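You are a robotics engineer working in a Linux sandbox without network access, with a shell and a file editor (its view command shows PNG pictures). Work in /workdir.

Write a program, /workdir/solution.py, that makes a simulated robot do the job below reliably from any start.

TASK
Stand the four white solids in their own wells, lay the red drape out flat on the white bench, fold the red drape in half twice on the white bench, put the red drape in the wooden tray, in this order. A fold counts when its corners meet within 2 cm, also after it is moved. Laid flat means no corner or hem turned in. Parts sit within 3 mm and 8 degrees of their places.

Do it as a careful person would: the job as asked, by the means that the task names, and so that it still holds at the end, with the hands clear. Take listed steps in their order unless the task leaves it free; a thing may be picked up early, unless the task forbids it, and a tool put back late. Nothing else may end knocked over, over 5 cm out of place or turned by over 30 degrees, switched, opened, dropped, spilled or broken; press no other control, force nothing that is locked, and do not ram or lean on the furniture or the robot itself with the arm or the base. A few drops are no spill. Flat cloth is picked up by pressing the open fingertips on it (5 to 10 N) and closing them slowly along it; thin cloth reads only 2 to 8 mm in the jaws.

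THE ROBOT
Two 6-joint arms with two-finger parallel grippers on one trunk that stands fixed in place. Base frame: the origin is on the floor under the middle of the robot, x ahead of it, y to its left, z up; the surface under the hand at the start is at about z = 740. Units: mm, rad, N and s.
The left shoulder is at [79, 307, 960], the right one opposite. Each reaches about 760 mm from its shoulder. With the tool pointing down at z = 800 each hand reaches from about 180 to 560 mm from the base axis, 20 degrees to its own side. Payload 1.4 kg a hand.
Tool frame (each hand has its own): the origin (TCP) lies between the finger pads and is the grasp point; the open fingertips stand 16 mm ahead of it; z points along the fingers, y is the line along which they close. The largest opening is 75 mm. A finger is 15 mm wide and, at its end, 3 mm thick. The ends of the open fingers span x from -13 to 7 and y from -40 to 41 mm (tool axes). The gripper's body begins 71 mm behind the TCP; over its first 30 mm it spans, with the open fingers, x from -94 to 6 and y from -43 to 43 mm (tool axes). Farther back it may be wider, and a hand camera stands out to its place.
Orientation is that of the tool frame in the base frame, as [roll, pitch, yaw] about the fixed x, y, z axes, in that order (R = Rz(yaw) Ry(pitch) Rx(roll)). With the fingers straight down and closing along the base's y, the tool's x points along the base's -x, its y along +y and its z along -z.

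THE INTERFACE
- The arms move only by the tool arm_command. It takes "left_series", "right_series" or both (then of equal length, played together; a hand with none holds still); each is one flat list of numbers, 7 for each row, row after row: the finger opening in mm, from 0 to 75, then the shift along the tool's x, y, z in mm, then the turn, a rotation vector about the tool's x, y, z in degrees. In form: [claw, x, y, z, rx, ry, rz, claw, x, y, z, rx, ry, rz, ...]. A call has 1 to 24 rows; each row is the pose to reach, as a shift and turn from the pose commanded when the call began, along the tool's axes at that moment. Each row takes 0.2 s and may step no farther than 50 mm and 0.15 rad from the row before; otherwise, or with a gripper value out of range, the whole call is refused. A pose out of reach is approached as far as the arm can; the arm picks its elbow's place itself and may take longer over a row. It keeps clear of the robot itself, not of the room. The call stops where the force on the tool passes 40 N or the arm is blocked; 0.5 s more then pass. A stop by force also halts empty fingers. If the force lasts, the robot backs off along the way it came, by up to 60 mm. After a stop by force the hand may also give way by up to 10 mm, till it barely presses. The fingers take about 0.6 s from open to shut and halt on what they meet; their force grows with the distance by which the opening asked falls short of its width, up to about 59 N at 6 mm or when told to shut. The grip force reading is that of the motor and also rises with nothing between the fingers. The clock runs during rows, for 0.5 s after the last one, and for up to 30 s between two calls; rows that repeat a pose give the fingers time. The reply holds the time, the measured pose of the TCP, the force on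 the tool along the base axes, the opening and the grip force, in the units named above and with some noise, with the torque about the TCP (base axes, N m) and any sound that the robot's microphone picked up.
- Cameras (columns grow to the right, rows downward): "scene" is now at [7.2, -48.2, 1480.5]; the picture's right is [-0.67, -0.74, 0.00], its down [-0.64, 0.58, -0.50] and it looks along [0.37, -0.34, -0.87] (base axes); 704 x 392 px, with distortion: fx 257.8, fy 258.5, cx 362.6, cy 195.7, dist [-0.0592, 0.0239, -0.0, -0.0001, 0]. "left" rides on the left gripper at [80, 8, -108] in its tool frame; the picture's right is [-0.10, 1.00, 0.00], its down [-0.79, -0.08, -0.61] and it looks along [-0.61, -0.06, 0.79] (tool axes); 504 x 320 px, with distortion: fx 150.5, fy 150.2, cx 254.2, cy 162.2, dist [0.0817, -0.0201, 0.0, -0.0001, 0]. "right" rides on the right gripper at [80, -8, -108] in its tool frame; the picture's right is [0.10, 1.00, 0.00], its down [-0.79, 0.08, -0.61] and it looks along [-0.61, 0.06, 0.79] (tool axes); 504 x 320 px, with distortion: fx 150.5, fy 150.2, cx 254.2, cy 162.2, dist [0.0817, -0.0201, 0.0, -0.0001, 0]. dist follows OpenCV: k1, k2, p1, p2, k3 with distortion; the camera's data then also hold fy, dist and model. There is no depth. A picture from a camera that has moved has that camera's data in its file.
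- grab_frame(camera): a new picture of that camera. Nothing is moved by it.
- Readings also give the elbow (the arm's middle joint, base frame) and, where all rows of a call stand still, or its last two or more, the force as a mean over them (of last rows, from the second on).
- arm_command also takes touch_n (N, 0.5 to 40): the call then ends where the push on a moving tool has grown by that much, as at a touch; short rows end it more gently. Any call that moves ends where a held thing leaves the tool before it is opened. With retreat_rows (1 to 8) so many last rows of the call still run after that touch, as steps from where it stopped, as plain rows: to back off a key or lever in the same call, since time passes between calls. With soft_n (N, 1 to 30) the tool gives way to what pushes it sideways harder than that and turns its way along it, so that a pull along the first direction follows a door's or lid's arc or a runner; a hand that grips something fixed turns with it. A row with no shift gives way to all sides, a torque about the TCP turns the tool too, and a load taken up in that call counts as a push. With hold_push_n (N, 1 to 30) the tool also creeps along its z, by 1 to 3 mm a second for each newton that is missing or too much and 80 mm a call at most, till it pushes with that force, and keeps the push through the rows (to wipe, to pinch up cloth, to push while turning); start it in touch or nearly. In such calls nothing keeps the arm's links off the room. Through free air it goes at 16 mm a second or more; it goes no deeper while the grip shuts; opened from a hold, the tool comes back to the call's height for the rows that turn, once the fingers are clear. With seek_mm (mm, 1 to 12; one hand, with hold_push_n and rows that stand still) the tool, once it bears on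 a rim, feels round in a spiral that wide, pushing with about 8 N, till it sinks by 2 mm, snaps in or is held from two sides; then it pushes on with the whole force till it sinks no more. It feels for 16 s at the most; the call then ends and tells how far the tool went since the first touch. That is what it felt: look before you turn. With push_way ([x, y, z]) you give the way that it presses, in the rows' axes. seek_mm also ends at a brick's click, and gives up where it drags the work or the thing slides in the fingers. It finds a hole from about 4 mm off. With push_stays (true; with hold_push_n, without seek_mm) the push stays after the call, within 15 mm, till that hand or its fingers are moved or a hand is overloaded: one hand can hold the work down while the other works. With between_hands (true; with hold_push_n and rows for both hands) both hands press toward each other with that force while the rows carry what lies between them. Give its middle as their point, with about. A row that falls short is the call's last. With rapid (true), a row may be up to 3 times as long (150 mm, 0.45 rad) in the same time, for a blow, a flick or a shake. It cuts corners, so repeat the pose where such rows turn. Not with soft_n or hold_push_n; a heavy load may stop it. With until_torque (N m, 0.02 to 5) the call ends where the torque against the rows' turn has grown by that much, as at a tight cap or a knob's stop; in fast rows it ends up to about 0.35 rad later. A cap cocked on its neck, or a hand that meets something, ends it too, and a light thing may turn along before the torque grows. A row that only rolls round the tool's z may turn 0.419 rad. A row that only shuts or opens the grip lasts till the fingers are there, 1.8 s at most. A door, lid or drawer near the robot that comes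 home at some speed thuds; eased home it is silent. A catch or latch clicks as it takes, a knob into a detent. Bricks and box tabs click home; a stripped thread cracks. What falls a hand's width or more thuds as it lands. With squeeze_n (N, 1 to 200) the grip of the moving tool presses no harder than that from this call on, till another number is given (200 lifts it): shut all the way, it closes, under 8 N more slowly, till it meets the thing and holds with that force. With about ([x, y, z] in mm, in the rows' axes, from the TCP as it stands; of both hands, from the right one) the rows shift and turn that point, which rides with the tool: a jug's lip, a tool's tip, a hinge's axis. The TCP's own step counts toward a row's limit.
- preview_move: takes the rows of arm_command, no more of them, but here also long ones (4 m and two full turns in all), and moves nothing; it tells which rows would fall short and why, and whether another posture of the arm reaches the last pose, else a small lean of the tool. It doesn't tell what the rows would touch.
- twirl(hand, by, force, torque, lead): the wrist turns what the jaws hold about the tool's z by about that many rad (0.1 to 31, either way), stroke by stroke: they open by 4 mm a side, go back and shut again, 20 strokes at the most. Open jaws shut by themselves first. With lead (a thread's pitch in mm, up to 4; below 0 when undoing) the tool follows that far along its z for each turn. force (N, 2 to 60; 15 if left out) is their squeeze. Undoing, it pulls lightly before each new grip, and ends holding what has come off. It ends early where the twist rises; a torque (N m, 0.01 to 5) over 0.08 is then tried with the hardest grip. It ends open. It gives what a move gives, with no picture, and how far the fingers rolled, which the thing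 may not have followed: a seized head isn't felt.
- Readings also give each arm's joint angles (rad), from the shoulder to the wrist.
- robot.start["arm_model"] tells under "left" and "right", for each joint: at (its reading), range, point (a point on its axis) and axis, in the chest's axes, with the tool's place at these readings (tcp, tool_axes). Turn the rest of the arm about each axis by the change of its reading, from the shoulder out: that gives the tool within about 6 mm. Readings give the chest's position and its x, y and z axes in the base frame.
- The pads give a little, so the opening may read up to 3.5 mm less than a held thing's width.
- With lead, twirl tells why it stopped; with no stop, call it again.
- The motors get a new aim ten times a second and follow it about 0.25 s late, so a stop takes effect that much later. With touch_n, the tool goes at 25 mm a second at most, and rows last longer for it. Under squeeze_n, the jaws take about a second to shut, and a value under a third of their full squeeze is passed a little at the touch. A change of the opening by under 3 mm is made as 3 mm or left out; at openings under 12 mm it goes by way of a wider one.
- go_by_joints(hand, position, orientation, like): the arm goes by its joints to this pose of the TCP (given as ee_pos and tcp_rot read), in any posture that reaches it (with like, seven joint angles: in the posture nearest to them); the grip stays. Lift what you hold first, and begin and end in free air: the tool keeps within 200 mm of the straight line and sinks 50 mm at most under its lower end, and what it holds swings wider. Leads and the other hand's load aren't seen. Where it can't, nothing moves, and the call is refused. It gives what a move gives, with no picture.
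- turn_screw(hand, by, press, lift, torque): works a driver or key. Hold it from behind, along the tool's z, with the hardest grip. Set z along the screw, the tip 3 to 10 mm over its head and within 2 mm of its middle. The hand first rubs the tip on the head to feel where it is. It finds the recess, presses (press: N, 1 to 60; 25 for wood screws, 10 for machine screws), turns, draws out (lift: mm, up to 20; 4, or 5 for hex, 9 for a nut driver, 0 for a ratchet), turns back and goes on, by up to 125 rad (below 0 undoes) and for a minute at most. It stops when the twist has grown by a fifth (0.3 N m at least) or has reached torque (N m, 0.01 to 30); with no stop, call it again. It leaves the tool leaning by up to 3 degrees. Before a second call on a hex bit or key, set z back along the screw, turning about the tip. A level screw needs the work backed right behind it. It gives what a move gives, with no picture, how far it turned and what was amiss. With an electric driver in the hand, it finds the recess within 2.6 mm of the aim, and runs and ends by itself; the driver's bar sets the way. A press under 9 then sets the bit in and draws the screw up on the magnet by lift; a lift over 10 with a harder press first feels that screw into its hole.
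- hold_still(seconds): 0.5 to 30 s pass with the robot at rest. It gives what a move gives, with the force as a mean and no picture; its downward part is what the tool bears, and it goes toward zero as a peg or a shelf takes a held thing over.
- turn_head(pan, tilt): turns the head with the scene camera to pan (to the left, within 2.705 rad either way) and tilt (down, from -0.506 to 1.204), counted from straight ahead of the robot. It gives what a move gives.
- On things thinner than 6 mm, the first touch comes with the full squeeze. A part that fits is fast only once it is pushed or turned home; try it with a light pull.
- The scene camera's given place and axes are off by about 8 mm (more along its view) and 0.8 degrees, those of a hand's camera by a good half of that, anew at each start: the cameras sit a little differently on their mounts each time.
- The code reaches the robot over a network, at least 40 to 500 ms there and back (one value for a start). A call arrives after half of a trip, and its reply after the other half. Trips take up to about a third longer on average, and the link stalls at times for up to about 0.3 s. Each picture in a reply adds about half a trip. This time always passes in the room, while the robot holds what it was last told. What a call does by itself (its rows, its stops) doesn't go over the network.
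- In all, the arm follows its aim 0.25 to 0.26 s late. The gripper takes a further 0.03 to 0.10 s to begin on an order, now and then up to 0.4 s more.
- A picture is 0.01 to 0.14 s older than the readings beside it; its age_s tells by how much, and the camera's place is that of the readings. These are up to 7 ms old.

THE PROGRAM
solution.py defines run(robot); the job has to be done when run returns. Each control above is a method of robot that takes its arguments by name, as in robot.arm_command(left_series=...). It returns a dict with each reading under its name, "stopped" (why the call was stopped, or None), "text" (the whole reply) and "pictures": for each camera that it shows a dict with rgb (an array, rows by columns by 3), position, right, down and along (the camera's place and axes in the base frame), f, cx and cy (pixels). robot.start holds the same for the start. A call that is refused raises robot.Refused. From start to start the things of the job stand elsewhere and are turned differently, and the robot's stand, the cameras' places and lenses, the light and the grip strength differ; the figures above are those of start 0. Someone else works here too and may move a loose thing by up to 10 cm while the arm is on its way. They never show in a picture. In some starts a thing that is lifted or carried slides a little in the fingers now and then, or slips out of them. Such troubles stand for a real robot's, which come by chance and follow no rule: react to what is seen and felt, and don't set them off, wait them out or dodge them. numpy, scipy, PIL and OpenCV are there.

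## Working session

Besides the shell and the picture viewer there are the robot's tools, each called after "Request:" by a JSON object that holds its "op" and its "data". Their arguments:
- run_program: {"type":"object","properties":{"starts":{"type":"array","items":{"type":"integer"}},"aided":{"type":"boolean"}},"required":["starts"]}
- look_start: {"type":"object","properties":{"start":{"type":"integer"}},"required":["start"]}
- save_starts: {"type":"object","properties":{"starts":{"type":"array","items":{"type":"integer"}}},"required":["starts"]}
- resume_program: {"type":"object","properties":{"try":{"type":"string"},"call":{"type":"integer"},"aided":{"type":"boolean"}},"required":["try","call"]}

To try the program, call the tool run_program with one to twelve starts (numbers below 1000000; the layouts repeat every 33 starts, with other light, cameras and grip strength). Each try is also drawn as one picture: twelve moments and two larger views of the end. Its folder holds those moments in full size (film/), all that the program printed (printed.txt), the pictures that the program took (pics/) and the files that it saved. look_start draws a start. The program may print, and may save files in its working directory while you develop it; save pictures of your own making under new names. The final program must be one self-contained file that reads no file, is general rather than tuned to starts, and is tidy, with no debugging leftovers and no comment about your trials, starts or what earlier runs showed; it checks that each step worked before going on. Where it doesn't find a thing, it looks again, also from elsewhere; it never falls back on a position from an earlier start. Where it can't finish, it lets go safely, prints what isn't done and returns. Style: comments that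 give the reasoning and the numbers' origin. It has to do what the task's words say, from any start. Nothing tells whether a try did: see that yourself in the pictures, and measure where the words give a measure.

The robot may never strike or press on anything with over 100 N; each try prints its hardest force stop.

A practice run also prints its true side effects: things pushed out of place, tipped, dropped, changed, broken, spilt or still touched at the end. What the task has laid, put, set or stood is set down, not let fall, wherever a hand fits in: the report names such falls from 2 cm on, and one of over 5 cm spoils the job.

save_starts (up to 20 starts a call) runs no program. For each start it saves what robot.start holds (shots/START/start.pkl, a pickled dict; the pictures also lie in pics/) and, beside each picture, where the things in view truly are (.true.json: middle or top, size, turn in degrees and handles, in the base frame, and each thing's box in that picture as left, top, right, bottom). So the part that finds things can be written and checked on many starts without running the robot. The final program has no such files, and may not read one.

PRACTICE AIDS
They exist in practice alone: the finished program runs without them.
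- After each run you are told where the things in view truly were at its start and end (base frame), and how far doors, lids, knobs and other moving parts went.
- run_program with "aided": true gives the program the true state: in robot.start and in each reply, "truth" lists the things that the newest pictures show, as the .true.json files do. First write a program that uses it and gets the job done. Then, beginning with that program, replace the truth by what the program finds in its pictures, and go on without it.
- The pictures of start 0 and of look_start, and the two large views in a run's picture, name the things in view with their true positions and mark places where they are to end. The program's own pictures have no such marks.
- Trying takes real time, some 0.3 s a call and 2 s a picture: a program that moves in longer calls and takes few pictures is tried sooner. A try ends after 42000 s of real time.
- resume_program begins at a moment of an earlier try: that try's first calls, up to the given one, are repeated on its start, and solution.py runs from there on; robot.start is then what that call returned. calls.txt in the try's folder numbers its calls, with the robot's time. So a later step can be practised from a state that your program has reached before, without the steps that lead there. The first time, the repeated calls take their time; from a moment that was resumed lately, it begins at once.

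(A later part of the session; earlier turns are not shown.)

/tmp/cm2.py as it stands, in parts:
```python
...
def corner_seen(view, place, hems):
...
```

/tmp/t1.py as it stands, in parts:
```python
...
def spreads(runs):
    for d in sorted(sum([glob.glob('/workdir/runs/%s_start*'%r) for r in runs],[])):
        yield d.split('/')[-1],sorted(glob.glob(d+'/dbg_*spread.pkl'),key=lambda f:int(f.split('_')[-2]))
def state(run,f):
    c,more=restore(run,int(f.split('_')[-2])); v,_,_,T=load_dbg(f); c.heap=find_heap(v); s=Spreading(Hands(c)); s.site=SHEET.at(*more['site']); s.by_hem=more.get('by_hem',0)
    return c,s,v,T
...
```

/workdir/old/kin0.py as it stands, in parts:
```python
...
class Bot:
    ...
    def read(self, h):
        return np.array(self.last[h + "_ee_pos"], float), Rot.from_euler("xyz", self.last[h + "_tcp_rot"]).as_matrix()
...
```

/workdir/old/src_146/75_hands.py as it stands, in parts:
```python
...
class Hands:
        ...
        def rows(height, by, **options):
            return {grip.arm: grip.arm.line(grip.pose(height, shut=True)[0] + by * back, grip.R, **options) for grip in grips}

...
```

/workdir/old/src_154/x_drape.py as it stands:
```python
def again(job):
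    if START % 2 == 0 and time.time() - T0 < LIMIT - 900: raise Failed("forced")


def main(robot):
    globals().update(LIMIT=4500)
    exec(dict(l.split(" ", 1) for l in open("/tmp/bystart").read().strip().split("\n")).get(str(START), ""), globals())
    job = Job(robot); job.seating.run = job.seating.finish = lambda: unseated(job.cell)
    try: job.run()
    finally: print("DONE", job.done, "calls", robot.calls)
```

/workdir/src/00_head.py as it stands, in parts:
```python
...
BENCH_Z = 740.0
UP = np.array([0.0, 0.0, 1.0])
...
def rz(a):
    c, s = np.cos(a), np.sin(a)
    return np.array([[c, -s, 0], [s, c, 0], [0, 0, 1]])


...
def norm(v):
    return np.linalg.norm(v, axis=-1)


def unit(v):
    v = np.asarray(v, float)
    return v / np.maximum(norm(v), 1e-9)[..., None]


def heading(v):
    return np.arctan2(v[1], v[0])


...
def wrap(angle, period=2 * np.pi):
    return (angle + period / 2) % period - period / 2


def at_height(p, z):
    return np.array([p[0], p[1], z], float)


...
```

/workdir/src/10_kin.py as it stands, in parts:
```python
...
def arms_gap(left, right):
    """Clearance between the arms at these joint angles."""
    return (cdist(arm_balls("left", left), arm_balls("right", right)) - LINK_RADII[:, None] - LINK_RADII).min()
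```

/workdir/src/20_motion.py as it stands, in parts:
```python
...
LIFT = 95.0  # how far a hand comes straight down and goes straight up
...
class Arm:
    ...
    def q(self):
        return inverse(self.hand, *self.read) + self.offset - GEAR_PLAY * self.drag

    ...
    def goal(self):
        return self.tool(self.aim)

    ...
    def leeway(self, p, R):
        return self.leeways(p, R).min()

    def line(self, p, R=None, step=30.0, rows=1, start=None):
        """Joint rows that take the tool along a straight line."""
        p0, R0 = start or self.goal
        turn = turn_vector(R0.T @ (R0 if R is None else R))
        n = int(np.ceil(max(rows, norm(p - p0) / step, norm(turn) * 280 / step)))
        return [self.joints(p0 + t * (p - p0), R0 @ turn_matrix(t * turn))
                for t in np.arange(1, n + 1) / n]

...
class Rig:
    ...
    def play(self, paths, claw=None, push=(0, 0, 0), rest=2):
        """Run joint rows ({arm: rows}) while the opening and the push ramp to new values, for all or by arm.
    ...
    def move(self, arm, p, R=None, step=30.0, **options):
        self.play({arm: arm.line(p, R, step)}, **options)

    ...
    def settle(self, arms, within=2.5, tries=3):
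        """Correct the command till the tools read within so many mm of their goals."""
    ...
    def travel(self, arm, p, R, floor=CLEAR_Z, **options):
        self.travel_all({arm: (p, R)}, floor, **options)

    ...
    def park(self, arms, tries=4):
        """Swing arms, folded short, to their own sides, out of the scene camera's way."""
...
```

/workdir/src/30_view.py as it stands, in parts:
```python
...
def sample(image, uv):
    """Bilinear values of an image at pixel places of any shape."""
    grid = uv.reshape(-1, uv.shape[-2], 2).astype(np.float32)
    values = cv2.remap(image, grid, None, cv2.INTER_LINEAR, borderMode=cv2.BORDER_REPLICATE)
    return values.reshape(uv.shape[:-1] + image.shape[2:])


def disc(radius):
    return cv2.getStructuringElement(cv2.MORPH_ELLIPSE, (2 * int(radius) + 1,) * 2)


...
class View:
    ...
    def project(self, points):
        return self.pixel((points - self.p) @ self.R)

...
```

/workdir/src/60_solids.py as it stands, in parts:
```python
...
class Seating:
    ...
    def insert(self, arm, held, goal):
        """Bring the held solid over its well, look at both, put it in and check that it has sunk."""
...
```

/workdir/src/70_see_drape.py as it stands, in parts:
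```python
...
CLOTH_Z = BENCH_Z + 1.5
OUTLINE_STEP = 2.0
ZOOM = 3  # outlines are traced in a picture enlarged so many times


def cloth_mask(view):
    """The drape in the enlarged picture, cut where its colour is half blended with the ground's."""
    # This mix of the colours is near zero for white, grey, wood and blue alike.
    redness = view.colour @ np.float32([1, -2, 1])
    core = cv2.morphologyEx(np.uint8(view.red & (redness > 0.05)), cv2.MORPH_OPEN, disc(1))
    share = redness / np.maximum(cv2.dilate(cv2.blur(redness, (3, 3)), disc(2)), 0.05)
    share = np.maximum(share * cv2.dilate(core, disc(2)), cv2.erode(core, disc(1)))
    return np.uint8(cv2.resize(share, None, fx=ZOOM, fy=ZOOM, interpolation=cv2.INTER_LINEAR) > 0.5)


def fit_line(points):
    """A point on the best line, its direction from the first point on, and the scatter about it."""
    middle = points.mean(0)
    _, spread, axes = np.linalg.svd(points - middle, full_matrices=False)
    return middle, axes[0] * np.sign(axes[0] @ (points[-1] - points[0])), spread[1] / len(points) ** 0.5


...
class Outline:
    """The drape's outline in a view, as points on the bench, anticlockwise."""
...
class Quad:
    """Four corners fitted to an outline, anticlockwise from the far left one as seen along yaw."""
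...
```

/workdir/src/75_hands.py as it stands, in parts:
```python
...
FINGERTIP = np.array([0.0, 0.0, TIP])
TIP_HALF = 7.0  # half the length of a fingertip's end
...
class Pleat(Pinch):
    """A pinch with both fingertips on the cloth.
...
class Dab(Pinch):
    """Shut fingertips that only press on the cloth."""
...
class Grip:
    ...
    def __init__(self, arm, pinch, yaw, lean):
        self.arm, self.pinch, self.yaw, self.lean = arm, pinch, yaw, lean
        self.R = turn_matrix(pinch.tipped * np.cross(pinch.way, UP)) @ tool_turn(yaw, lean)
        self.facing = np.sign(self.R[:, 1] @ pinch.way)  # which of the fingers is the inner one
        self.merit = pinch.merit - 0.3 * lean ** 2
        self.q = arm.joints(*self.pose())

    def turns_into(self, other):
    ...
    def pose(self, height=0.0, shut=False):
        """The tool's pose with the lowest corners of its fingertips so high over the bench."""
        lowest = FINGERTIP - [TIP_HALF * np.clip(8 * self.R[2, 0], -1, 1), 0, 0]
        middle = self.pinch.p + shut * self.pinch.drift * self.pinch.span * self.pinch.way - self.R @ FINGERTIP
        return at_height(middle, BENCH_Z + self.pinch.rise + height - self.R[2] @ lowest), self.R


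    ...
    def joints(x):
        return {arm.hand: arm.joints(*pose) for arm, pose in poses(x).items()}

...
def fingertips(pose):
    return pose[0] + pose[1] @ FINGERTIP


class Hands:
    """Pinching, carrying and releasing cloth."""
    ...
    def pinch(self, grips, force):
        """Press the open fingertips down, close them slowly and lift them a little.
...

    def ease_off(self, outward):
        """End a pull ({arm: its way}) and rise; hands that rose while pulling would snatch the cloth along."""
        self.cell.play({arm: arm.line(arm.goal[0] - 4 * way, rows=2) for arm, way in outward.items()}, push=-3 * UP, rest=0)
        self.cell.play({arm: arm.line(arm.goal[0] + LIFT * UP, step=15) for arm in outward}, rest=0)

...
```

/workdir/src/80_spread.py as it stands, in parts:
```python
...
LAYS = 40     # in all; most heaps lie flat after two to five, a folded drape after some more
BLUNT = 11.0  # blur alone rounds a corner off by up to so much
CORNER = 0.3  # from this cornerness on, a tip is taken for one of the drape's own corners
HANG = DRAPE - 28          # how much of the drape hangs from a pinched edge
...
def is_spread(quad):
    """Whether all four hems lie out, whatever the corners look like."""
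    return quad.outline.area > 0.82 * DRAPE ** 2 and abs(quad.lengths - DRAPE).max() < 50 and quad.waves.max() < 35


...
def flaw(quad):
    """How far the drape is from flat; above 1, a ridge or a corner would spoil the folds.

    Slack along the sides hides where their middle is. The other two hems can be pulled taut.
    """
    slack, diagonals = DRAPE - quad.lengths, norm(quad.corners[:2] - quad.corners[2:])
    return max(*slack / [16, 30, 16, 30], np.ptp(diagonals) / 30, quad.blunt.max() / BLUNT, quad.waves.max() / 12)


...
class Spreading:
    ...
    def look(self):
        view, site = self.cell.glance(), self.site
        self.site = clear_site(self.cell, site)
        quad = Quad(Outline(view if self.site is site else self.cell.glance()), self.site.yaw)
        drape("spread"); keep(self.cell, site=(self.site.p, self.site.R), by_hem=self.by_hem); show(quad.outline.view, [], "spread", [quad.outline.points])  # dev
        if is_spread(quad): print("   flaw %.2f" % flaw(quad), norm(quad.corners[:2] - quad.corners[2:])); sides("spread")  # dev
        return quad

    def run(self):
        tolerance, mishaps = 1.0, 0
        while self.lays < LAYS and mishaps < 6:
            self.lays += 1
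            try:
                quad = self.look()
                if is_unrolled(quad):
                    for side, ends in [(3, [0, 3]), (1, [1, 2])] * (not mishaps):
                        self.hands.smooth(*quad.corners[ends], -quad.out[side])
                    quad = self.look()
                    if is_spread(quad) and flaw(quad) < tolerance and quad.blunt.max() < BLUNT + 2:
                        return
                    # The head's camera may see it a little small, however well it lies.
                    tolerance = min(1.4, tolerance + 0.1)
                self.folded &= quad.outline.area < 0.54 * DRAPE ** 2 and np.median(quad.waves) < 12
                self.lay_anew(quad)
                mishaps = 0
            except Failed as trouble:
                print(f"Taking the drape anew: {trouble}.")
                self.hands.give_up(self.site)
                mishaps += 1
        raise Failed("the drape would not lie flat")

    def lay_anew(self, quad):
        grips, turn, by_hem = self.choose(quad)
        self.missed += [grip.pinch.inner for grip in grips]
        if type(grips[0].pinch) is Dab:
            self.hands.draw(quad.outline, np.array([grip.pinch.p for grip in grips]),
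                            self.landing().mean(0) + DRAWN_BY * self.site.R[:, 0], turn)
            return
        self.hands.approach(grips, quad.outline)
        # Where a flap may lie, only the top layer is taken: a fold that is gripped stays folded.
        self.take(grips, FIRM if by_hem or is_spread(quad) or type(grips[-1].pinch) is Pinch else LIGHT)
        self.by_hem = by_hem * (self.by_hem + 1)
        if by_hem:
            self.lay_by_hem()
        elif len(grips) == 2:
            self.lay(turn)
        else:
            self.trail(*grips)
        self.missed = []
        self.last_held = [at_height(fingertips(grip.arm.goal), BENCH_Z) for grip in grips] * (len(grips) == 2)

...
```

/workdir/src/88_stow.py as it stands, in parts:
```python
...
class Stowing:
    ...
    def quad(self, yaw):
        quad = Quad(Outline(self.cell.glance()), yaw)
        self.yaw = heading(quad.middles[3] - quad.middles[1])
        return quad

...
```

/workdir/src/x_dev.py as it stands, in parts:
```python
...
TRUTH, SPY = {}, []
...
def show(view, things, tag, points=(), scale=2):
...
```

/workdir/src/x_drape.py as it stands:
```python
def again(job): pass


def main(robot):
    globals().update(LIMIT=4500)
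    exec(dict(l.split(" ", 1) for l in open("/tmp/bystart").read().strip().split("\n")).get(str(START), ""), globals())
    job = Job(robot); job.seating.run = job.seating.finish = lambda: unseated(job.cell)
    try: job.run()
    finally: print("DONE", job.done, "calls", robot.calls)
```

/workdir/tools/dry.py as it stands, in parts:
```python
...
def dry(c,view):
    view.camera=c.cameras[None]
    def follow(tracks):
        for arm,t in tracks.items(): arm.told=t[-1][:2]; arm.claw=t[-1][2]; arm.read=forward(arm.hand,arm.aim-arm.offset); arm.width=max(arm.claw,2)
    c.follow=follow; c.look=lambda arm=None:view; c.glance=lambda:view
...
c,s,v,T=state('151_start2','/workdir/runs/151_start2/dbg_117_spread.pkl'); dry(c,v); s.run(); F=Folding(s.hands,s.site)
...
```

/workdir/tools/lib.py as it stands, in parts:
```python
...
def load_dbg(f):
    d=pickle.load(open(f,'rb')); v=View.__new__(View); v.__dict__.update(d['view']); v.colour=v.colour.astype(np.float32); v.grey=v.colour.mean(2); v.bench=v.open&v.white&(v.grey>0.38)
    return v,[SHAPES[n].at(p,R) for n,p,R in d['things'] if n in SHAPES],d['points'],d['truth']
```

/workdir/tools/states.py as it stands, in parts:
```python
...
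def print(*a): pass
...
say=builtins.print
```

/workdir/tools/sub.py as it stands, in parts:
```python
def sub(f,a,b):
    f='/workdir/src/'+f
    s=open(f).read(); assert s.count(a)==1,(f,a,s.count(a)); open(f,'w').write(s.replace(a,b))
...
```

```bash
cd /workdir && cat src/x_dev.py; cat tools/b.sh tools/tab.py tools/dry2.py
```

```text
import os, pickle, time, traceback
np.set_printoptions(precision=1, suppress=True, linewidth=170)
T0, LIMIT = time.time(), 3300
_log = open("log.txt", "w")
_texts = open("texts.txt", "w")
def print(*a):
    _log.write(" ".join(map(str, a)).replace(".0,", ",").replace(".0]", "]") + "\n"); _log.flush()
TRUTH, SPY = {}, []
START = int(os.getcwd().split("start")[-1].split("_")[0]) if "start" in os.getcwd() else -1
def show(view, things, tag, points=(), scale=2):
    im = cv2.resize(np.clip(view.colour[..., ::-1] * 215, 0, 255).astype(np.uint8), None, fx=scale, fy=scale, interpolation=cv2.INTER_CUBIC)
    sets = [t.place(t.edges(view.p)[0]) for t in things if t] + [np.reshape(p, (-1, 3)) for p in points]
    for P, col in zip(sets, itertools.cycle([(0, 255, 0), (255, 0, 0), (0, 255, 255), (255, 0, 255), (255, 255, 0)])):
        for u in view.project(P):
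            if abs(u).max() < 5000: cv2.circle(im, tuple(int(round(16 * ((x + .5) * scale - .5))) for x in u), 16 if len(P) > 8 else 40, col, -1, cv2.LINE_AA, 4)
    name = "dbg_%03d_%s" % (SPY[0].calls, tag); cv2.imwrite(name + ".jpg", im)
    v = copy.copy(view); v.evidence = {}; v.colour = v.colour.astype(np.float16); v.grey = None
    pickle.dump(dict(view={k: x for k, x in v.__dict__.items() if k != "camera"}, things=[(t.name, t.p, t.R) for t in things if t], points=points, truth=dict(TRUTH)), open(name + ".pkl", "wb"))
def miss(solid):
    t = next((t for n, t in TRUTH.items() if n.endswith(solid.name) and "centre" in t), None)
    return t and "vs truth %s tilt %.0f/%d" % (solid.p - t["centre"], np.degrees(np.arccos(min(1, solid.R[2, 2]))), t["tilt"])
class Spy:
    """Counts calls and keeps the truth."""
    def __init__(self, robot):
        self._r = robot; self.start = robot.start; self.Refused = robot.Refused; self.calls = 0; self.truth = TRUTH; SPY.append(self); self._see(robot.start)
    def _see(self, r):
        self.truth.update({t["name"]: t for t in r.get("truth") or []})
    def __getattr__(self, name):
        f = getattr(self._r, name)
        def call(**kw):
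            if time.time() - T0 > LIMIT: raise TimeoutError("dev limit")
            self.calls += 1; r = f(**kw); self._see(r)
            _texts.write("%d %s %r\n" % (self.calls, name, {k: v for k, v in r.items() if k in ("text", "stopped")})); _texts.flush()
            return r
        return call
def run(robot):
    try: main(Spy(robot))
    except Exception: print(traceback.format_exc())
    print("real %.0f cpu %.0f" % (time.time() - T0, time.process_time()))
def drape(tag=""):
    d = TRUTH.get("red drape")
    if d: print("DRAPE", tag, d["own_corners"], "open", d["lies_open"], "top", d["top_z"], "call", SPY[0].calls, "real %.0f" % (time.time() - T0))
def keep(cell, **more):
    g = cell.first_glance, cell.robot, cell.reply; cell.first_glance = cell.robot = cell.reply = None
    def plain(o):
        if isinstance(o, (Arm, Camera, Prism)): return {k: v for k, v in o.__dict__.items() if k != "arm"}
    pickle.dump(dict(arms=[plain(a) for a in cell.arms], cams=[plain(c) for c in cell.cameras.values()], things={k: plain(getattr(cell, k)) for k in ("holder", "tray", "board", "bench")},
                     solids={k: (s.p, s.R) for k, s in cell.solids.items()}, seated=cell.seated, homes={k: (s.p, s.R) for k, s in cell.homes.items()}, more=more), open("keep_%03d.pkl" % SPY[0].calls, "wb"))
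    cell.first_glance, cell.robot, cell.reply = g
def restore(robot, run, call):
    d = pickle.load(open("/workdir/runs/%s/keep_%03d.pkl" % (run, call), "rb")); robot.calls = call
    robot.start = dict(pickle.load(open("/workdir/shots/0/start.pkl", "rb")), **{k: v for k, v in robot.start.items() if k != "pictures"})
    c = Cell(robot)
    for o, s in zip(c.arms + list(c.cameras.values()), d["arms"] + d["cams"]): o.__dict__.update(s)
    for k, s in d["things"].items(): o = copy.copy(HOLDER); o.__dict__.update(s); setattr(c, k, o)
    shapes = {s.name: s for s in SOLIDS + [HOLDER, TRAY]}
    c.solids = {k: shapes[k].at(*v) for k, v in d["solids"].items()}; c.homes = {k: shapes[k].at(*v) for k, v in d["homes"].items()}; c.seated = d["seated"]
    return c, d["more"]
def own(): return np.array(TRUTH["red drape"]["own_corners"], float) * [1, 1, 0] + BENCH_Z * UP
def variant():
    v = open("/tmp/variants").read().split("\n"); open("/tmp/variants", "w").write("\n".join(v[1:])); print("VARIANT", v[0]); return eval("dict(%s)" % v[0])
def tips(cell): print("     tips", *[fingertips(a.pose) for a in cell.arms if a.claw == 0], [a.width for a in cell.arms if a.claw == 0])
def is_corner(p): return "red drape" in TRUTH and "".join(str(i) for i, d in enumerate(norm(own() - p)) if d < 25)
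def gaps(n, R):
    """Where the corners lie from the lowest one, in axes R (x toward the free hems)."""
    if "red drape" not in TRUTH: return
    o = np.array(TRUTH["red drape"]["own_corners"], float) @ R
    if n == 1:
        o = o[np.argsort(-o[:, 1])]; pairs = [p[np.argsort(p[:, 2])] for p in (o[:2], o[2:])]
        print("GAPS1", *[(p[1] - p[0]).round() for p in pairs], "worst %.0f" % max(norm(p[1] - p[0]) for p in pairs))
    else:
        o = o[np.argsort(o[:, 2])]; print("GAPS%d" % n, *(o[1:] - o[0]).round(), "worst %.0f xy %.0f" % (cdist(o, o).max(), cdist(o[:, :2], o[:, :2]).max()))
def inframe(cell, f):
    if "red drape" in TRUTH: print("   FRAME corners", *((np.array(TRUTH["red drape"]["own_corners"]) - f.p) @ f.R).round(), "tips", *[((fingertips(a.pose) - f.p) @ f.R).round() for a in cell.arms if a.claw == 0])
def layers(spine):
    if "red drape" in TRUTH:
        o = np.array(TRUTH["red drape"]["own_corners"], float) @ rz(heading(-spine))
        print("GAPS3", *(o - o.mean(0)).round(), "worst %.0f" % cdist(o, o).max())
FRAME = []
def trace(cell, tag, frame=None, look=None):
    """Corners in their own order, in a frame."""
    if frame is not None: FRAME[:] = [frame]
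    if "red drape" not in TRUTH: return
    f = FRAME[0]
    if look is not False: show(cell.look(*([look] if look else [])), [], tag)
    o = (np.array(TRUTH["red drape"]["own_corners"], float) - f.p) @ f.R
    s = lambda v: ",".join("%d" % round(x) for x in v)
    print("T", tag, "x", s(o[:, 0]), "y", s(o[:, 1]), "z", s(o[:, 2]), "top %d" % (TRUTH["red drape"]["top_z"] - 740), *["tip %s w%.1f" % (s((fingertips(a.pose) - f.p) @ f.R), a.width) for a in cell.arms if a.pose[0][2] < 800 or a.claw == 0],
          "WORST %d" % cdist(o, o).max() if cdist(o, o).max() < 100 else "")
def sides(tag):
    if "red drape" not in TRUTH: return
    d = TRUTH["red drape"]; o = np.array(d["own_corners"], float); s = norm(o - np.roll(o, -1, 0))
    v = np.append(s, norm(o[:2] - o[2:])).round() if "flat" in tag else np.sort(s)[:2].round() if tag == "fold1" else round(cdist(o, o).max())
    print("RESULT", tag, v, "z", o[:, 2] - 740, "top", d["top_z"] - 740, "open", d["lies_open"], "call", SPY[0].calls, "real %.0f" % (time.time() - T0))
def unseated(cell):
    """Practice without the first step: the solids on the board are obstacles."""
    if not cell.seated:
        for s in SOLIDS:
            t = next((t for n, t in TRUTH.items() if n.endswith(s.name) and "centre" in t), None)
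            if t: cell.solids[s.name] = s.at(np.array(t["centre"], float))
def close_up(hands, quad):
    try: close_up1(hands, quad)
    except Exception as e: print("close_up", repr(e))
def close_up1(hands, quad):
    """Pictures of the packet's far right corner."""
    cell = hands.cell; spot = quad.corners[3] - 25 * (quad.out[2] + quad.out[3])
    grips = hands.grips(cell.right, dabs(spot, quad.out[3]))
    if grips:
        g = max(grips, key=lambda g: g.R[:, 0] @ unit(quad.corners[3] - quad.p) + g.merit)
        cell.travel(g.arm, *g.pose(LIFT), claw=75.0, rest=0); cell.move(g.arm, *g.pose(22), step=20, rest=3)
        show(cell.look(g.arm), [], "close", [quad.corners]); cell.move(g.arm, *g.pose(LIFT), rest=0)
#!/bin/bash
# b.sh [extra files]: concatenates src/NN_*.py and the extras into solution.py
cd /workdir; python3 - "$@" <<'P'
import sys,glob
fs=sorted(glob.glob('src/[0-9]*.py'))+['src/'+a for a in sys.argv[1:]]
s='\n\n\n'.join(open(f).read().strip('\n') for f in fs)+'\n'
if len(sys.argv)==1: s=''.join(l for l in s.splitlines(True) if not l.rstrip().endswith('# dev'))
compile(s,'solution.py','exec');open('solution.py','w').write(s);print(len(s.splitlines()),'lines')
P
date
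import re,sys,glob
for n in sys.argv[1:]:
  for d in sorted(glob.glob('/workdir/runs/%s_*'%n)):
    L=open(d+'/log.txt').read().split('\n'); row=None; lays=0
    for l in L:
        if l.startswith('DRAPE spread'): lays+=1
        if l.startswith('RESULT flat'):
            if row: print(row)
            row='%-13s looks %2d '%(d.split('/')[-1],lays)+re.sub(r'\.','',re.sub(r' top.*','',l[12:])).replace('  ',' '); lays=0; f2=0
        elif row and l.startswith('RESULT fold1'): row+=' | f1 '+re.sub(r' z.*','',l[13:]).replace('.','')
        elif row and l.startswith('T LAID') and not f2: f2=1; row+=' | laid '+(l.split('WORST')[1] if 'WORST' in l else '>100')
        elif row and l.startswith('RESULT fold2') and n!='166': row+=' | f2 '+l.split()[2]
        elif row and l.startswith('RESULT end') and n!='166': row+=' END'
    if row: print(row)
"""dry2.py run:start...: dry lays from all saved states, and the second fold"""
exec(open('/workdir/tools/dry.py').read().split("for run,call in")[0])
import traceback
for a in sys.argv[1:]:
    run='%s_start%s'%tuple(a.split(':'))
    for f in dict(spreads([run[:3]]))[run][::2]:
        try:
            c,s,v,T=state(run,f); dry(c,v); q=Quad(Outline(v),s.site.yaw); ch=s.choose; out=[]
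            s.choose=lambda q:out.append(ch(q)) or out[0]
            t=time.time(); s.lay_anew(q); say(run,f[-14:-11],'ok',[type(g.pinch).__name__ for g in out[0][0]],out[0][2],'%.0fs'%(time.time()-t),flush=True)
        except Failed as e: say(run,f[-14:-11],'Failed',e)
        except Exception: say(traceback.format_exc())
    for f in sorted(glob.glob('/workdir/runs/%s/dbg_*_folded.pkl'%run))[:1]:
        c,s,v,T=state(run,f); dry(c,v); F=Folding(s.hands,s.site); t=time.time()
        try: F.second()
        except Failed as e: say(run,'second',e,'%.0fs'%(time.time()-t))
```

```bash
cd /workdir && cp -r src old/src_167pre && python3 - <<'P'
import sys; sys.path.insert(0,'tools')
from sub import sub
sub('70_see_drape.py','''def fit_line(points):''','''def corner_seen(view, place, hems):
    """Where the two hems near a place meet, and how far short of that the cloth ends; None if the view doesn't show it."""
    steps = np.arange(-35, 75)
    spots = at_height(place, CLOTH_Z) + np.dstack(np.meshgrid(steps, steps, indexing="ij")) @ hems
    redness = sample(cv2.GaussianBlur(view.colour @ REDNESS, (0, 0), 0.5), view.project(spots))
    cloth = np.uint8(redness > np.maximum(0.45 * cv2.dilate(redness, disc(3)), 0.06))
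    cloth = cv2.morphologyEx(cloth, cv2.MORPH_OPEN, disc(1))
    tip = min(np.argwhere(cloth), key=sum, default=np.zeros(2, int))
    if abs(steps[tip]).max() > 28:
        return None
    meeting = [np.median(rows[:, at + 8:at + 45].argmax(0)) for rows, at in ((cloth, tip[1]), (cloth.T, tip[0]))]
    return spots[0, 0] + meeting @ hems, (tip - meeting).sum() / 2 ** 0.5


def fit_line(points):''')
sub('70_see_drape.py','''    # This mix of the colours is near zero for white, grey, wood and blue alike.
    redness = view.colour @ np.float32([1, -2, 1])
''','''    redness = view.colour @ REDNESS
''')
sub('70_see_drape.py','''ZOOM = 3  # outlines are traced in a picture enlarged so many times
''','''ZOOM = 3  # outlines are traced in a picture enlarged so many times
REDNESS = np.float32([1, -2, 1])  # this mix of the colours is near zero for white, grey, wood and blue alike
''')
sub('75_hands.py','''        self.q = arm.joints(*self.pose())
''','''        # From the middle of a fingertip's end to its lowest corner.
        self.heel = -TIP_HALF * np.clip(8 * self.R[2, 0], -1, 1) * self.R[:, 0]
        self.q = arm.joints(*self.pose())
''')
sub('75_hands.py','''        lowest = FINGERTIP - [TIP_HALF * np.clip(8 * self.R[2, 0], -1, 1), 0, 0]
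        middle = self.pinch.p + shut * self.pinch.drift * self.pinch.span * self.pinch.way - self.R @ FINGERTIP
        return at_height(middle, BENCH_Z + self.pinch.rise + height - self.R[2] @ lowest), self.R
''','''        middle = self.pinch.p + shut * self.pinch.drift * self.pinch.span * self.pinch.way
        return middle + (self.pinch.rise + height - self.heel[2]) * UP - self.R @ FINGERTIP, self.R
''')
sub('75_hands.py','''    def ease_off(self, outward):''','''    def flatten(self, corner, hems):
        """Look closely at a corner and stroke it out if need be; gives how blunt it is left, or None if it isn't seen."""
        cell, inward = self.cell, unit(hems.sum(0))
        pinches = [Dab(corner + 15 * inward, rz(turn) @ inward, -0.2 * abs(turn)) for turn in np.arange(-3, 5) * np.pi / 8]
        grips = [grip for arm in cell.arms for grip in self.grips(arm, pinches)]
        if not grips:
            return None
        grip = max(grips, key=lambda grip: grip.merit)
        cell.park([arm for arm in cell.arms if arm is not grip.arm])
        cell.travel(grip.arm, *grip.pose(LIFT), rest=0)
        for strokes in range(3):
            cell.move(grip.arm, *grip.pose(40), step=20, claw=Pleat.span)
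            view = cell.look(grip.arm)
            seen = corner_seen(view, corner, hems)
            show(view, [], "corner", [[corner], [seen[0] if seen else corner]], 1); corner_truth(corner, seen, grip, view, inward, strokes)  # dev
            if not seen:
                return None
            # Seen from over the cloth, a tip that stands up 12 mm looks as if it lay farther out.
            slant = (view.p - corner) @ inward / (view.p[2] - BENCH_Z)
            if strokes == 2 or seen[1] < (6 if strokes else min(5 - 12 * slant, 6)):
                return seen[1]
            self.stroke(grip, seen[0], inward, max(36, 25 + 2 * seen[1]), strokes)

    def stroke(self, grip, corner, inward, length, again):
        """Skim the shut fingertips outward to the very tip of a corner, and press it down."""
        def place(depth, height):
            return grip.pose(height)[0] + at_height(corner + depth * inward - grip.pinch.p - grip.heel, 0)

        cell, arm = self.cell, grip.arm
        cell.move(arm, place(length, 28), step=12, claw=0.0, rest=1)
        cell.move(arm, place(length, 7 - 3 * again), step=6)
        cell.settle([arm], tries=1)
        print("   skim", arm.pose[0] - arm.goal[0])  # dev
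        cell.move(arm, place(5.5, 6 - 3 * again), step=8, rest=1)
        print("   skimmed", arm.pose[0] - arm.goal[0], "%.1f" % ((fingertips(arm.pose) + grip.heel - corner) @ inward))  # dev
        cell.play({arm: arm.line(place(5.5, 0), rows=3)}, push=-5 * (UP + 0.3 * inward))
        print("   dabbed", arm.pose[0] - arm.goal[0], "%.1f" % ((fingertips(arm.pose) + grip.heel - corner) @ inward))  # dev
        cell.move(arm, place(5.5, 22), step=8, rest=0)

    def ease_off(self, outward):''')
sub('80_spread.py','''BLUNT = 11.0  # blur alone rounds a corner off by up to so much
''','''BLUNT = 11.0  # the blur of the head's pictures rounds a corner off by up to so much, that of a hand's by 3 mm less
''')
sub('80_spread.py','''    """How far the drape is from flat; above 1, a ridge or a corner would spoil the folds.

    Slack along the sides hides where their middle is. The other two hems can be pulled taut.
    """''','''    """How far the drape is from flat; above 1, a ridge or a corner would spoil the folds.

    Slack along the sides hides where their middle is. The other two hems can be pulled taut,
    and a corner that is turned in by just one kink can be stroked out.
    """''')
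sub('80_spread.py','''quad.blunt.max() / BLUNT, quad.waves''','''quad.blunt.max() / 18, quad.waves''')
sub('80_spread.py','''                    if is_spread(quad) and flaw(quad) < tolerance and quad.blunt.max() < BLUNT + 2:
                        return
''','''                    if is_spread(quad) and flaw(quad) < tolerance and self.corners_lie_out(quad):
                        return
''')
sub('80_spread.py','''    def lay_anew(self, quad):''','''    def corners_lie_out(self, quad):
        """Flatten the corners one by one; the head's camera overlooks a small curl, which the folds would make a large one."""
        for i, corner in enumerate(quad.corners):
            blunt = self.hands.flatten(corner, -quad.out[[i, i - 1]])
            if blunt is not None:
                quad.blunt[i] = blunt + 3
            # After very many lays, a doubtful corner is put up with.
            if quad.blunt[i] > BLUNT + 0.3 + 0.3 * max(0, self.lays - 20):
                return False
        return True

    def lay_anew(self, quad):''')
open('src/x_dev.py','a').write('''def corner_truth(corner, seen, grip, view, inward, strokes):
    t = ""
    if "red drape" in TRUTH:
        o = np.array(TRUTH["red drape"]["own_corners"], float); i = norm((o - corner)[:, :2]).argmin(); s = norm(o - np.roll(o, -1, 0))
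        t = "own %d z %d sides %d %d" % (i, o[i, 2] - 740, s[i], s[i - 1]) + (" in %.1f" % ((o[i] - seen[0]) @ inward) if seen else "")
    print("CORNER", strokes, grip.arm.hand, corner[:2].round(), "lean %d turn %d slant %.2f" % (np.degrees(grip.lean), np.degrees(wrap(heading(grip.pinch.way) - heading(inward))), (view.p - corner) @ inward / (view.p[2] - 740)),
          "blunt %.1f off %s" % (seen[1], (seen[0] - corner)[:2].round()) if seen else "UNSEEN", t, "call", SPY[0].calls)
''')
P
cat tools/dry.py tools/states.py; cat /tmp/bystart; grep -n "def tool_turn" -A8 src/10_kin.py
```

```text
exec(open('/workdir/tools/states.py').read())
# dry run with a robot that does what it is told
def trace(*a,**k): pass
keep=sides=drape=trace
class Fake:
    class Refused(Exception): pass
def dry(c,view):
    view.camera=c.cameras[None]
    def follow(tracks):
        for arm,t in tracks.items(): arm.told=t[-1][:2]; arm.claw=t[-1][2]; arm.read=forward(arm.hand,arm.aim-arm.offset); arm.width=max(arm.claw,2)
    c.follow=follow; c.look=lambda arm=None:view; c.glance=lambda:view
for run,call in (('151_start2',None),('151_start16',None)):
    f=dict(spreads([run[:3]]))[run][0]; c,s,v,T=state(run,f); dry(c,v); s.lay_anew(Quad(Outline(v),0)); say('lay ok',[fingertips(a.goal) for a in c.arms])
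c,s,v,T=state('151_start2','/workdir/runs/151_start2/dbg_117_spread.pkl'); dry(c,v); s.run(); F=Folding(s.hands,s.site)
for step in (F.first,lambda:F.finish(0.)):
    try: step()
    except Failed as e: say(e)
j=Job.__new__(Job); j.cell=c; j.done=4; j.seating=Seating(c); c.shift=lambda t,g:(say('shift',g.p-c.homes[t.name].p),c.note_moved(t,g)); t=time.time(); j.put_back(c.tray); say(time.time()-t)
exec(open('/workdir/tools/cells.py').read())
import builtins,re
def print(*a): pass
def is_corner(p): return ''
def restore(run,call):
    d=pickle.load(open("/workdir/runs/%s/keep_%03d.pkl"%(run,call),"rb")); r=R0(); r.start=pickle.load(open("/workdir/shots/0/start.pkl","rb")); c=Cell(r)
    for o,s in zip(c.arms+list(c.cameras.values()),d["arms"]+d["cams"]): o.__dict__.update(s)
    for k,s in d["things"].items(): o=copy.copy(HOLDER); o.__dict__.update(s); setattr(c,k,o)
    shapes={s.name:s for s in SOLIDS+[HOLDER,TRAY]}
    c.solids={k:shapes[k].at(*v) for k,v in d["solids"].items()}; c.homes={k:shapes[k].at(*v) for k,v in d["homes"].items()}; c.seated=d["seated"]
    return c,d["more"]
def spreads(runs):
    for d in sorted(sum([glob.glob('/workdir/runs/%s_start*'%r) for r in runs],[])):
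        yield d.split('/')[-1],sorted(glob.glob(d+'/dbg_*spread.pkl'),key=lambda f:int(f.split('_')[-2]))
def state(run,f):
    c,more=restore(run,int(f.split('_')[-2])); v,_,_,T=load_dbg(f); c.heap=find_heap(v); s=Spreading(Hands(c)); s.site=SHEET.at(*more['site']); s.by_hem=more.get('by_hem',0)
    return c,s,v,T
say=builtins.print
99 pass
66:def tool_turn(yaw, lean=0.0):
67-    """Fingers down and closing across the heading yaw, their tips leaning toward it."""
68-    return rz(yaw) @ ry(np.pi - lean)
69-
70-
71-def hand_balls(claw):
72-    """Balls (x, y, z, radius in the tool frame) that cover the fingers, their roots, body and camera."""
73-    # Cuts through a finger: z, the x of its sloping edge, half its thickness.
74-    cuts = [(15, -8, 1), (2, -17, 2), (-12, -26, 3), (-26, -36, 5), (-40, -45, 8), (-58, -58, 11)]
```

```bash
cd /workdir && sed -i 's/^keep=sides=drape=trace/keep=sides=drape=corner_truth=trace/' tools/dry.py && tools/b.sh x_dev.py x_drape.py && python3 tools/names.py && python3 tools/dry.py 2>&1 | tail; cat > /tmp/cm3.py <<'P'
exec(open('/workdir/tools/lib.py').read())
rows=[]
for f in sorted(glob.glob('/workdir/runs/16[356]_*/dbg_*_end?.pkl')):
    v,_,_,T=load_dbg(f); d=T['red drape']; o=np.array(d['own_corners'],float)
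    s=norm(o-np.roll(o,-1,0))
    if s.min()<300: continue
    i=norm((o-v.p)[:,:2]).argmin(); hems=[unit((o[(i+k)%4]-o[i])*[1,1,0]) for k in (1,-1)]
    dg=unit(hems[0]+hems[1]); hems=np.array([rz(np.pi/4)@dg,rz(-np.pi/4)@dg])
    r=corner_seen(v,at_height(o[i],CLOTH_Z),hems)
    rows.append((np.nan,np.nan) if r is None else (r[1],norm((r[0]-o[i])[:2])))
rows=np.array(rows); print(len(rows),np.isnan(rows[:,0]).sum(),np.nanpercentile(rows,[5,25,50,75,90,95,100],axis=0).T)
P
python3 /tmp/cm3.py
```

```text
3423 lines
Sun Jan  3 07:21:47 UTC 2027
unused ['inframe', 'restore', 'variant']
lay ok [array([737.66, 380.65, 872.2 ]), array([701.79,  -8.55, 875.06])]
lay ok [array([682.06, -91.72, 879.86]), array([ 687.67, -459.84,  860.92])]
the corners of the fold do not meet
the corners of the fold do not meet
shift [0. 0. 0.]
7.844909429550171
144 0 [[-2.72  0.71  1.41  2.83  4.74  6.97 13.44]
 [ 1.41  2.83  4.12  5.39  9.66 13.27 21.93]]
```

```bash
cd /workdir && cat > /tmp/fl.py <<'P'
exec(open('/workdir/tools/dry.py').read().split("for run,call in")[0])
import traceback
n=0
for run,fs in spreads(['163','165','166']):
    for f in fs:
        c,s,v,T=state(run,f); dry(c,v); q=Quad(Outline(v),s.site.yaw)
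        if not(is_spread(q) and flaw(q)<1.1): continue
        out=[]; t=time.time(); mins=[]
        ct=[]
        globals()['corner_truth']=lambda corner,seen,grip,view,inward,k: ct.append('%s%d/%d/%.2f'%(grip.arm.hand[0],np.degrees(grip.lean),np.degrees(wrap(heading(grip.pinch.way)-heading(inward))),grip.merit)) if k==0 else None
        f0=c.follow; lee=[]
        def fol(tr):
            f0(tr); lee.extend(a.leeway(*a.goal) for a in tr); lee.append(arms_gap(c.left.aim,c.right.aim)/100)
        c.follow=fol
        globals()['corner_seen']=lambda view,place,hems:(place,12.)
        for i,k in enumerate(q.corners):
            try:
                if s.hands.flatten(k,-q.out[[i,i-1]]) is None: ct.append('NONE')
            except Exception: say(traceback.format_exc())
        say(run,f[-14:-11],ct,'%.2f'%min(lee),'%.1fs'%(time.time()-t),flush=True); break
P
python3 /tmp/fl.py
```

```text
163_start0 158 ['r35/22/0.24', 'r-20/0/0.41', 'r-25/0/0.39', 'r-25/0/0.20'] 0.03 0.9s
163_start12 121 ['r35/22/0.24', 'r-25/-22/0.31', 'r0/0/0.44', 'r45/-67/0.03'] 0.06 1.0s
163_start17 160 ['l29/22/0.25', 'l20/22/0.30', 'l-5/0/0.44', 'r45/0/0.25'] 0.04 1.1s
163_start21 148 ['l29/0/0.34', 'l-20/-22/0.33', 'r-10/0/0.39', 'r40/-45/0.13'] 0.07 1.1s
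163_start22 145 ['l35/22/0.25', 'l0/0/0.42', 'r-5/0/0.40', 'r35/0/0.32'] 0.06 1.2s
163_start24 253 ['r29/22/0.27', 'r-14/0/0.42', 'r0/0/0.44', 'r45/90/-0.06'] 0.02 1.0s
163_start25 137 ['l45/22/0.17', 'l0/-22/0.36', 'l-10/0/0.44', 'l40/-45/0.14'] 0.07 1.0s
163_start26 120 ['l29/0/0.34', 'l-14/-22/0.34', 'l-10/0/0.43', 'r35/0/0.33'] 0.05 1.1s
163_start29 134 ['l29/0/0.34', 'l-20/-22/0.32', 'r-14/0/0.38', 'r35/0/0.33'] 0.04 1.1s
163_start31 203 ['l45/22/0.18', 'l0/0/0.41', 'r0/0/0.41', 'NONE'] 0.15 1.0s
163_start4 177 ['l45/0/0.25', 'r-20/0/0.41', 'r0/0/0.45', 'r40/-45/0.14'] 0.06 1.0s
163_start8 144 ['l35/22/0.25', 'l-5/0/0.43', 'l-5/0/0.44', 'r35/0/0.33'] 0.08 1.1s
165_start72 371 ['l35/22/0.25', 'l-5/0/0.42', 'r-14/0/0.38', 'r29/0/0.36'] 0.07 1.1s
165_start73 408 ['r35/22/0.24', 'r-25/0/0.39', 'r-20/0/0.40', 'r-25/0/0.31'] 0.04 1.0s
165_start74 274 ['l35/45/0.18', 'l0/0/0.43', 'l-5/0/0.44', 'r35/0/0.33'] 0.08 1.1s
165_start77 613 ['l35/22/0.24', 'l-5/0/0.44', 'l-5/0/0.44', 'l45/-67/0.03'] 0.05 1.1s
165_start80 245 ['l25/22/0.31', 'l-20/0/0.38', 'r-10/0/0.40', 'r35/0/0.32'] 0.06 1.1s
165_start82 340 ['r35/45/0.17', 'r-10/0/0.44', 'r-10/0/0.44', 'r45/-45/0.10'] 0.04 1.0s
165_start84 345 ['l25/22/0.30', 'l-14/0/0.41', 'l-10/0/0.43', 'r35/0/0.33'] 0.05 1.2s
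165_start90 508 ['r40/0/0.28', 'r-25/0/0.38', 'r0/0/0.44', 'r45/-67/0.03'] 0.03 1.0s
165_start93 292 ['l29/22/0.27', 'l-14/0/0.42', 'r-14/0/0.37', 'r35/0/0.26'] 0.02 1.1s
165_start96 623 ['r35/22/0.24', 'l-20/0/0.36', 'r-25/0/0.39', 'r29/0/0.34'] 0.06 1.1s
165_start97 310 ['l25/0/0.37', 'l-25/0/0.36', 'r-14/0/0.39', 'r29/0/0.33'] 0.05 1.1s
166_start0 143 ['r35/22/0.24', 'r-20/0/0.41', 'r-20/0/0.41', 'r45/-67/0.03'] 0.04 1.0s
166_start12 142 ['r35/0/0.31', 'r-29/-45/0.20', 'r0/0/0.44', 'r45/-45/0.09'] 0.06 1.0s
166_start21 146 ['l29/0/0.34', 'l-20/-22/0.33', 'r-10/0/0.39', 'r35/-22/0.26'] 0.05 1.1s
166_start22 145 ['l35/22/0.25', 'l0/0/0.42', 'r-5/0/0.40', 'r35/0/0.32'] 0.06 1.1s
166_start25 216 ['l45/45/0.08', 'l0/0/0.44', 'l0/0/0.45', 'r40/0/0.30'] 0.07 1.0s
166_start26 120 ['l35/0/0.31', 'l-14/-22/0.34', 'r-14/0/0.38', 'r35/0/0.33'] 0.07 1.1s
166_start29 285 ['l29/0/0.34', 'l-20/-22/0.32', 'r-14/0/0.38', 'r35/-22/0.26'] 0.04 1.1s
166_start74 146 ['l35/45/0.18', 'l0/0/0.43', 'l0/0/0.44', 'r35/0/0.33'] 0.07 1.1s
166_start8 189 ['l40/45/0.14', 'l0/0/0.43', 'l0/0/0.44', 'r35/0/0.33'] 0.07 1.1s
166_start80 125 ['l25/0/0.37', 'l-25/-22/0.29', 'r-14/0/0.39', 'r29/0/0.33'] 0.08 1.1s
166_start82 157 ['r40/22/0.18', 'r-10/0/0.44', 'r-14/0/0.43', 'r-29/0/0.12'] 0.02 1.0s
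166_start93 137 ['l35/22/0.24', 'l20/22/0.31', 'l-20/0/0.41', 'r45/22/0.17'] 0.05 1.1s
```

```bash
cd /workdir
tools/b.sh x_dev.py x_drape.py
```

```text
3423 lines
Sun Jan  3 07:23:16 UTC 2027
```

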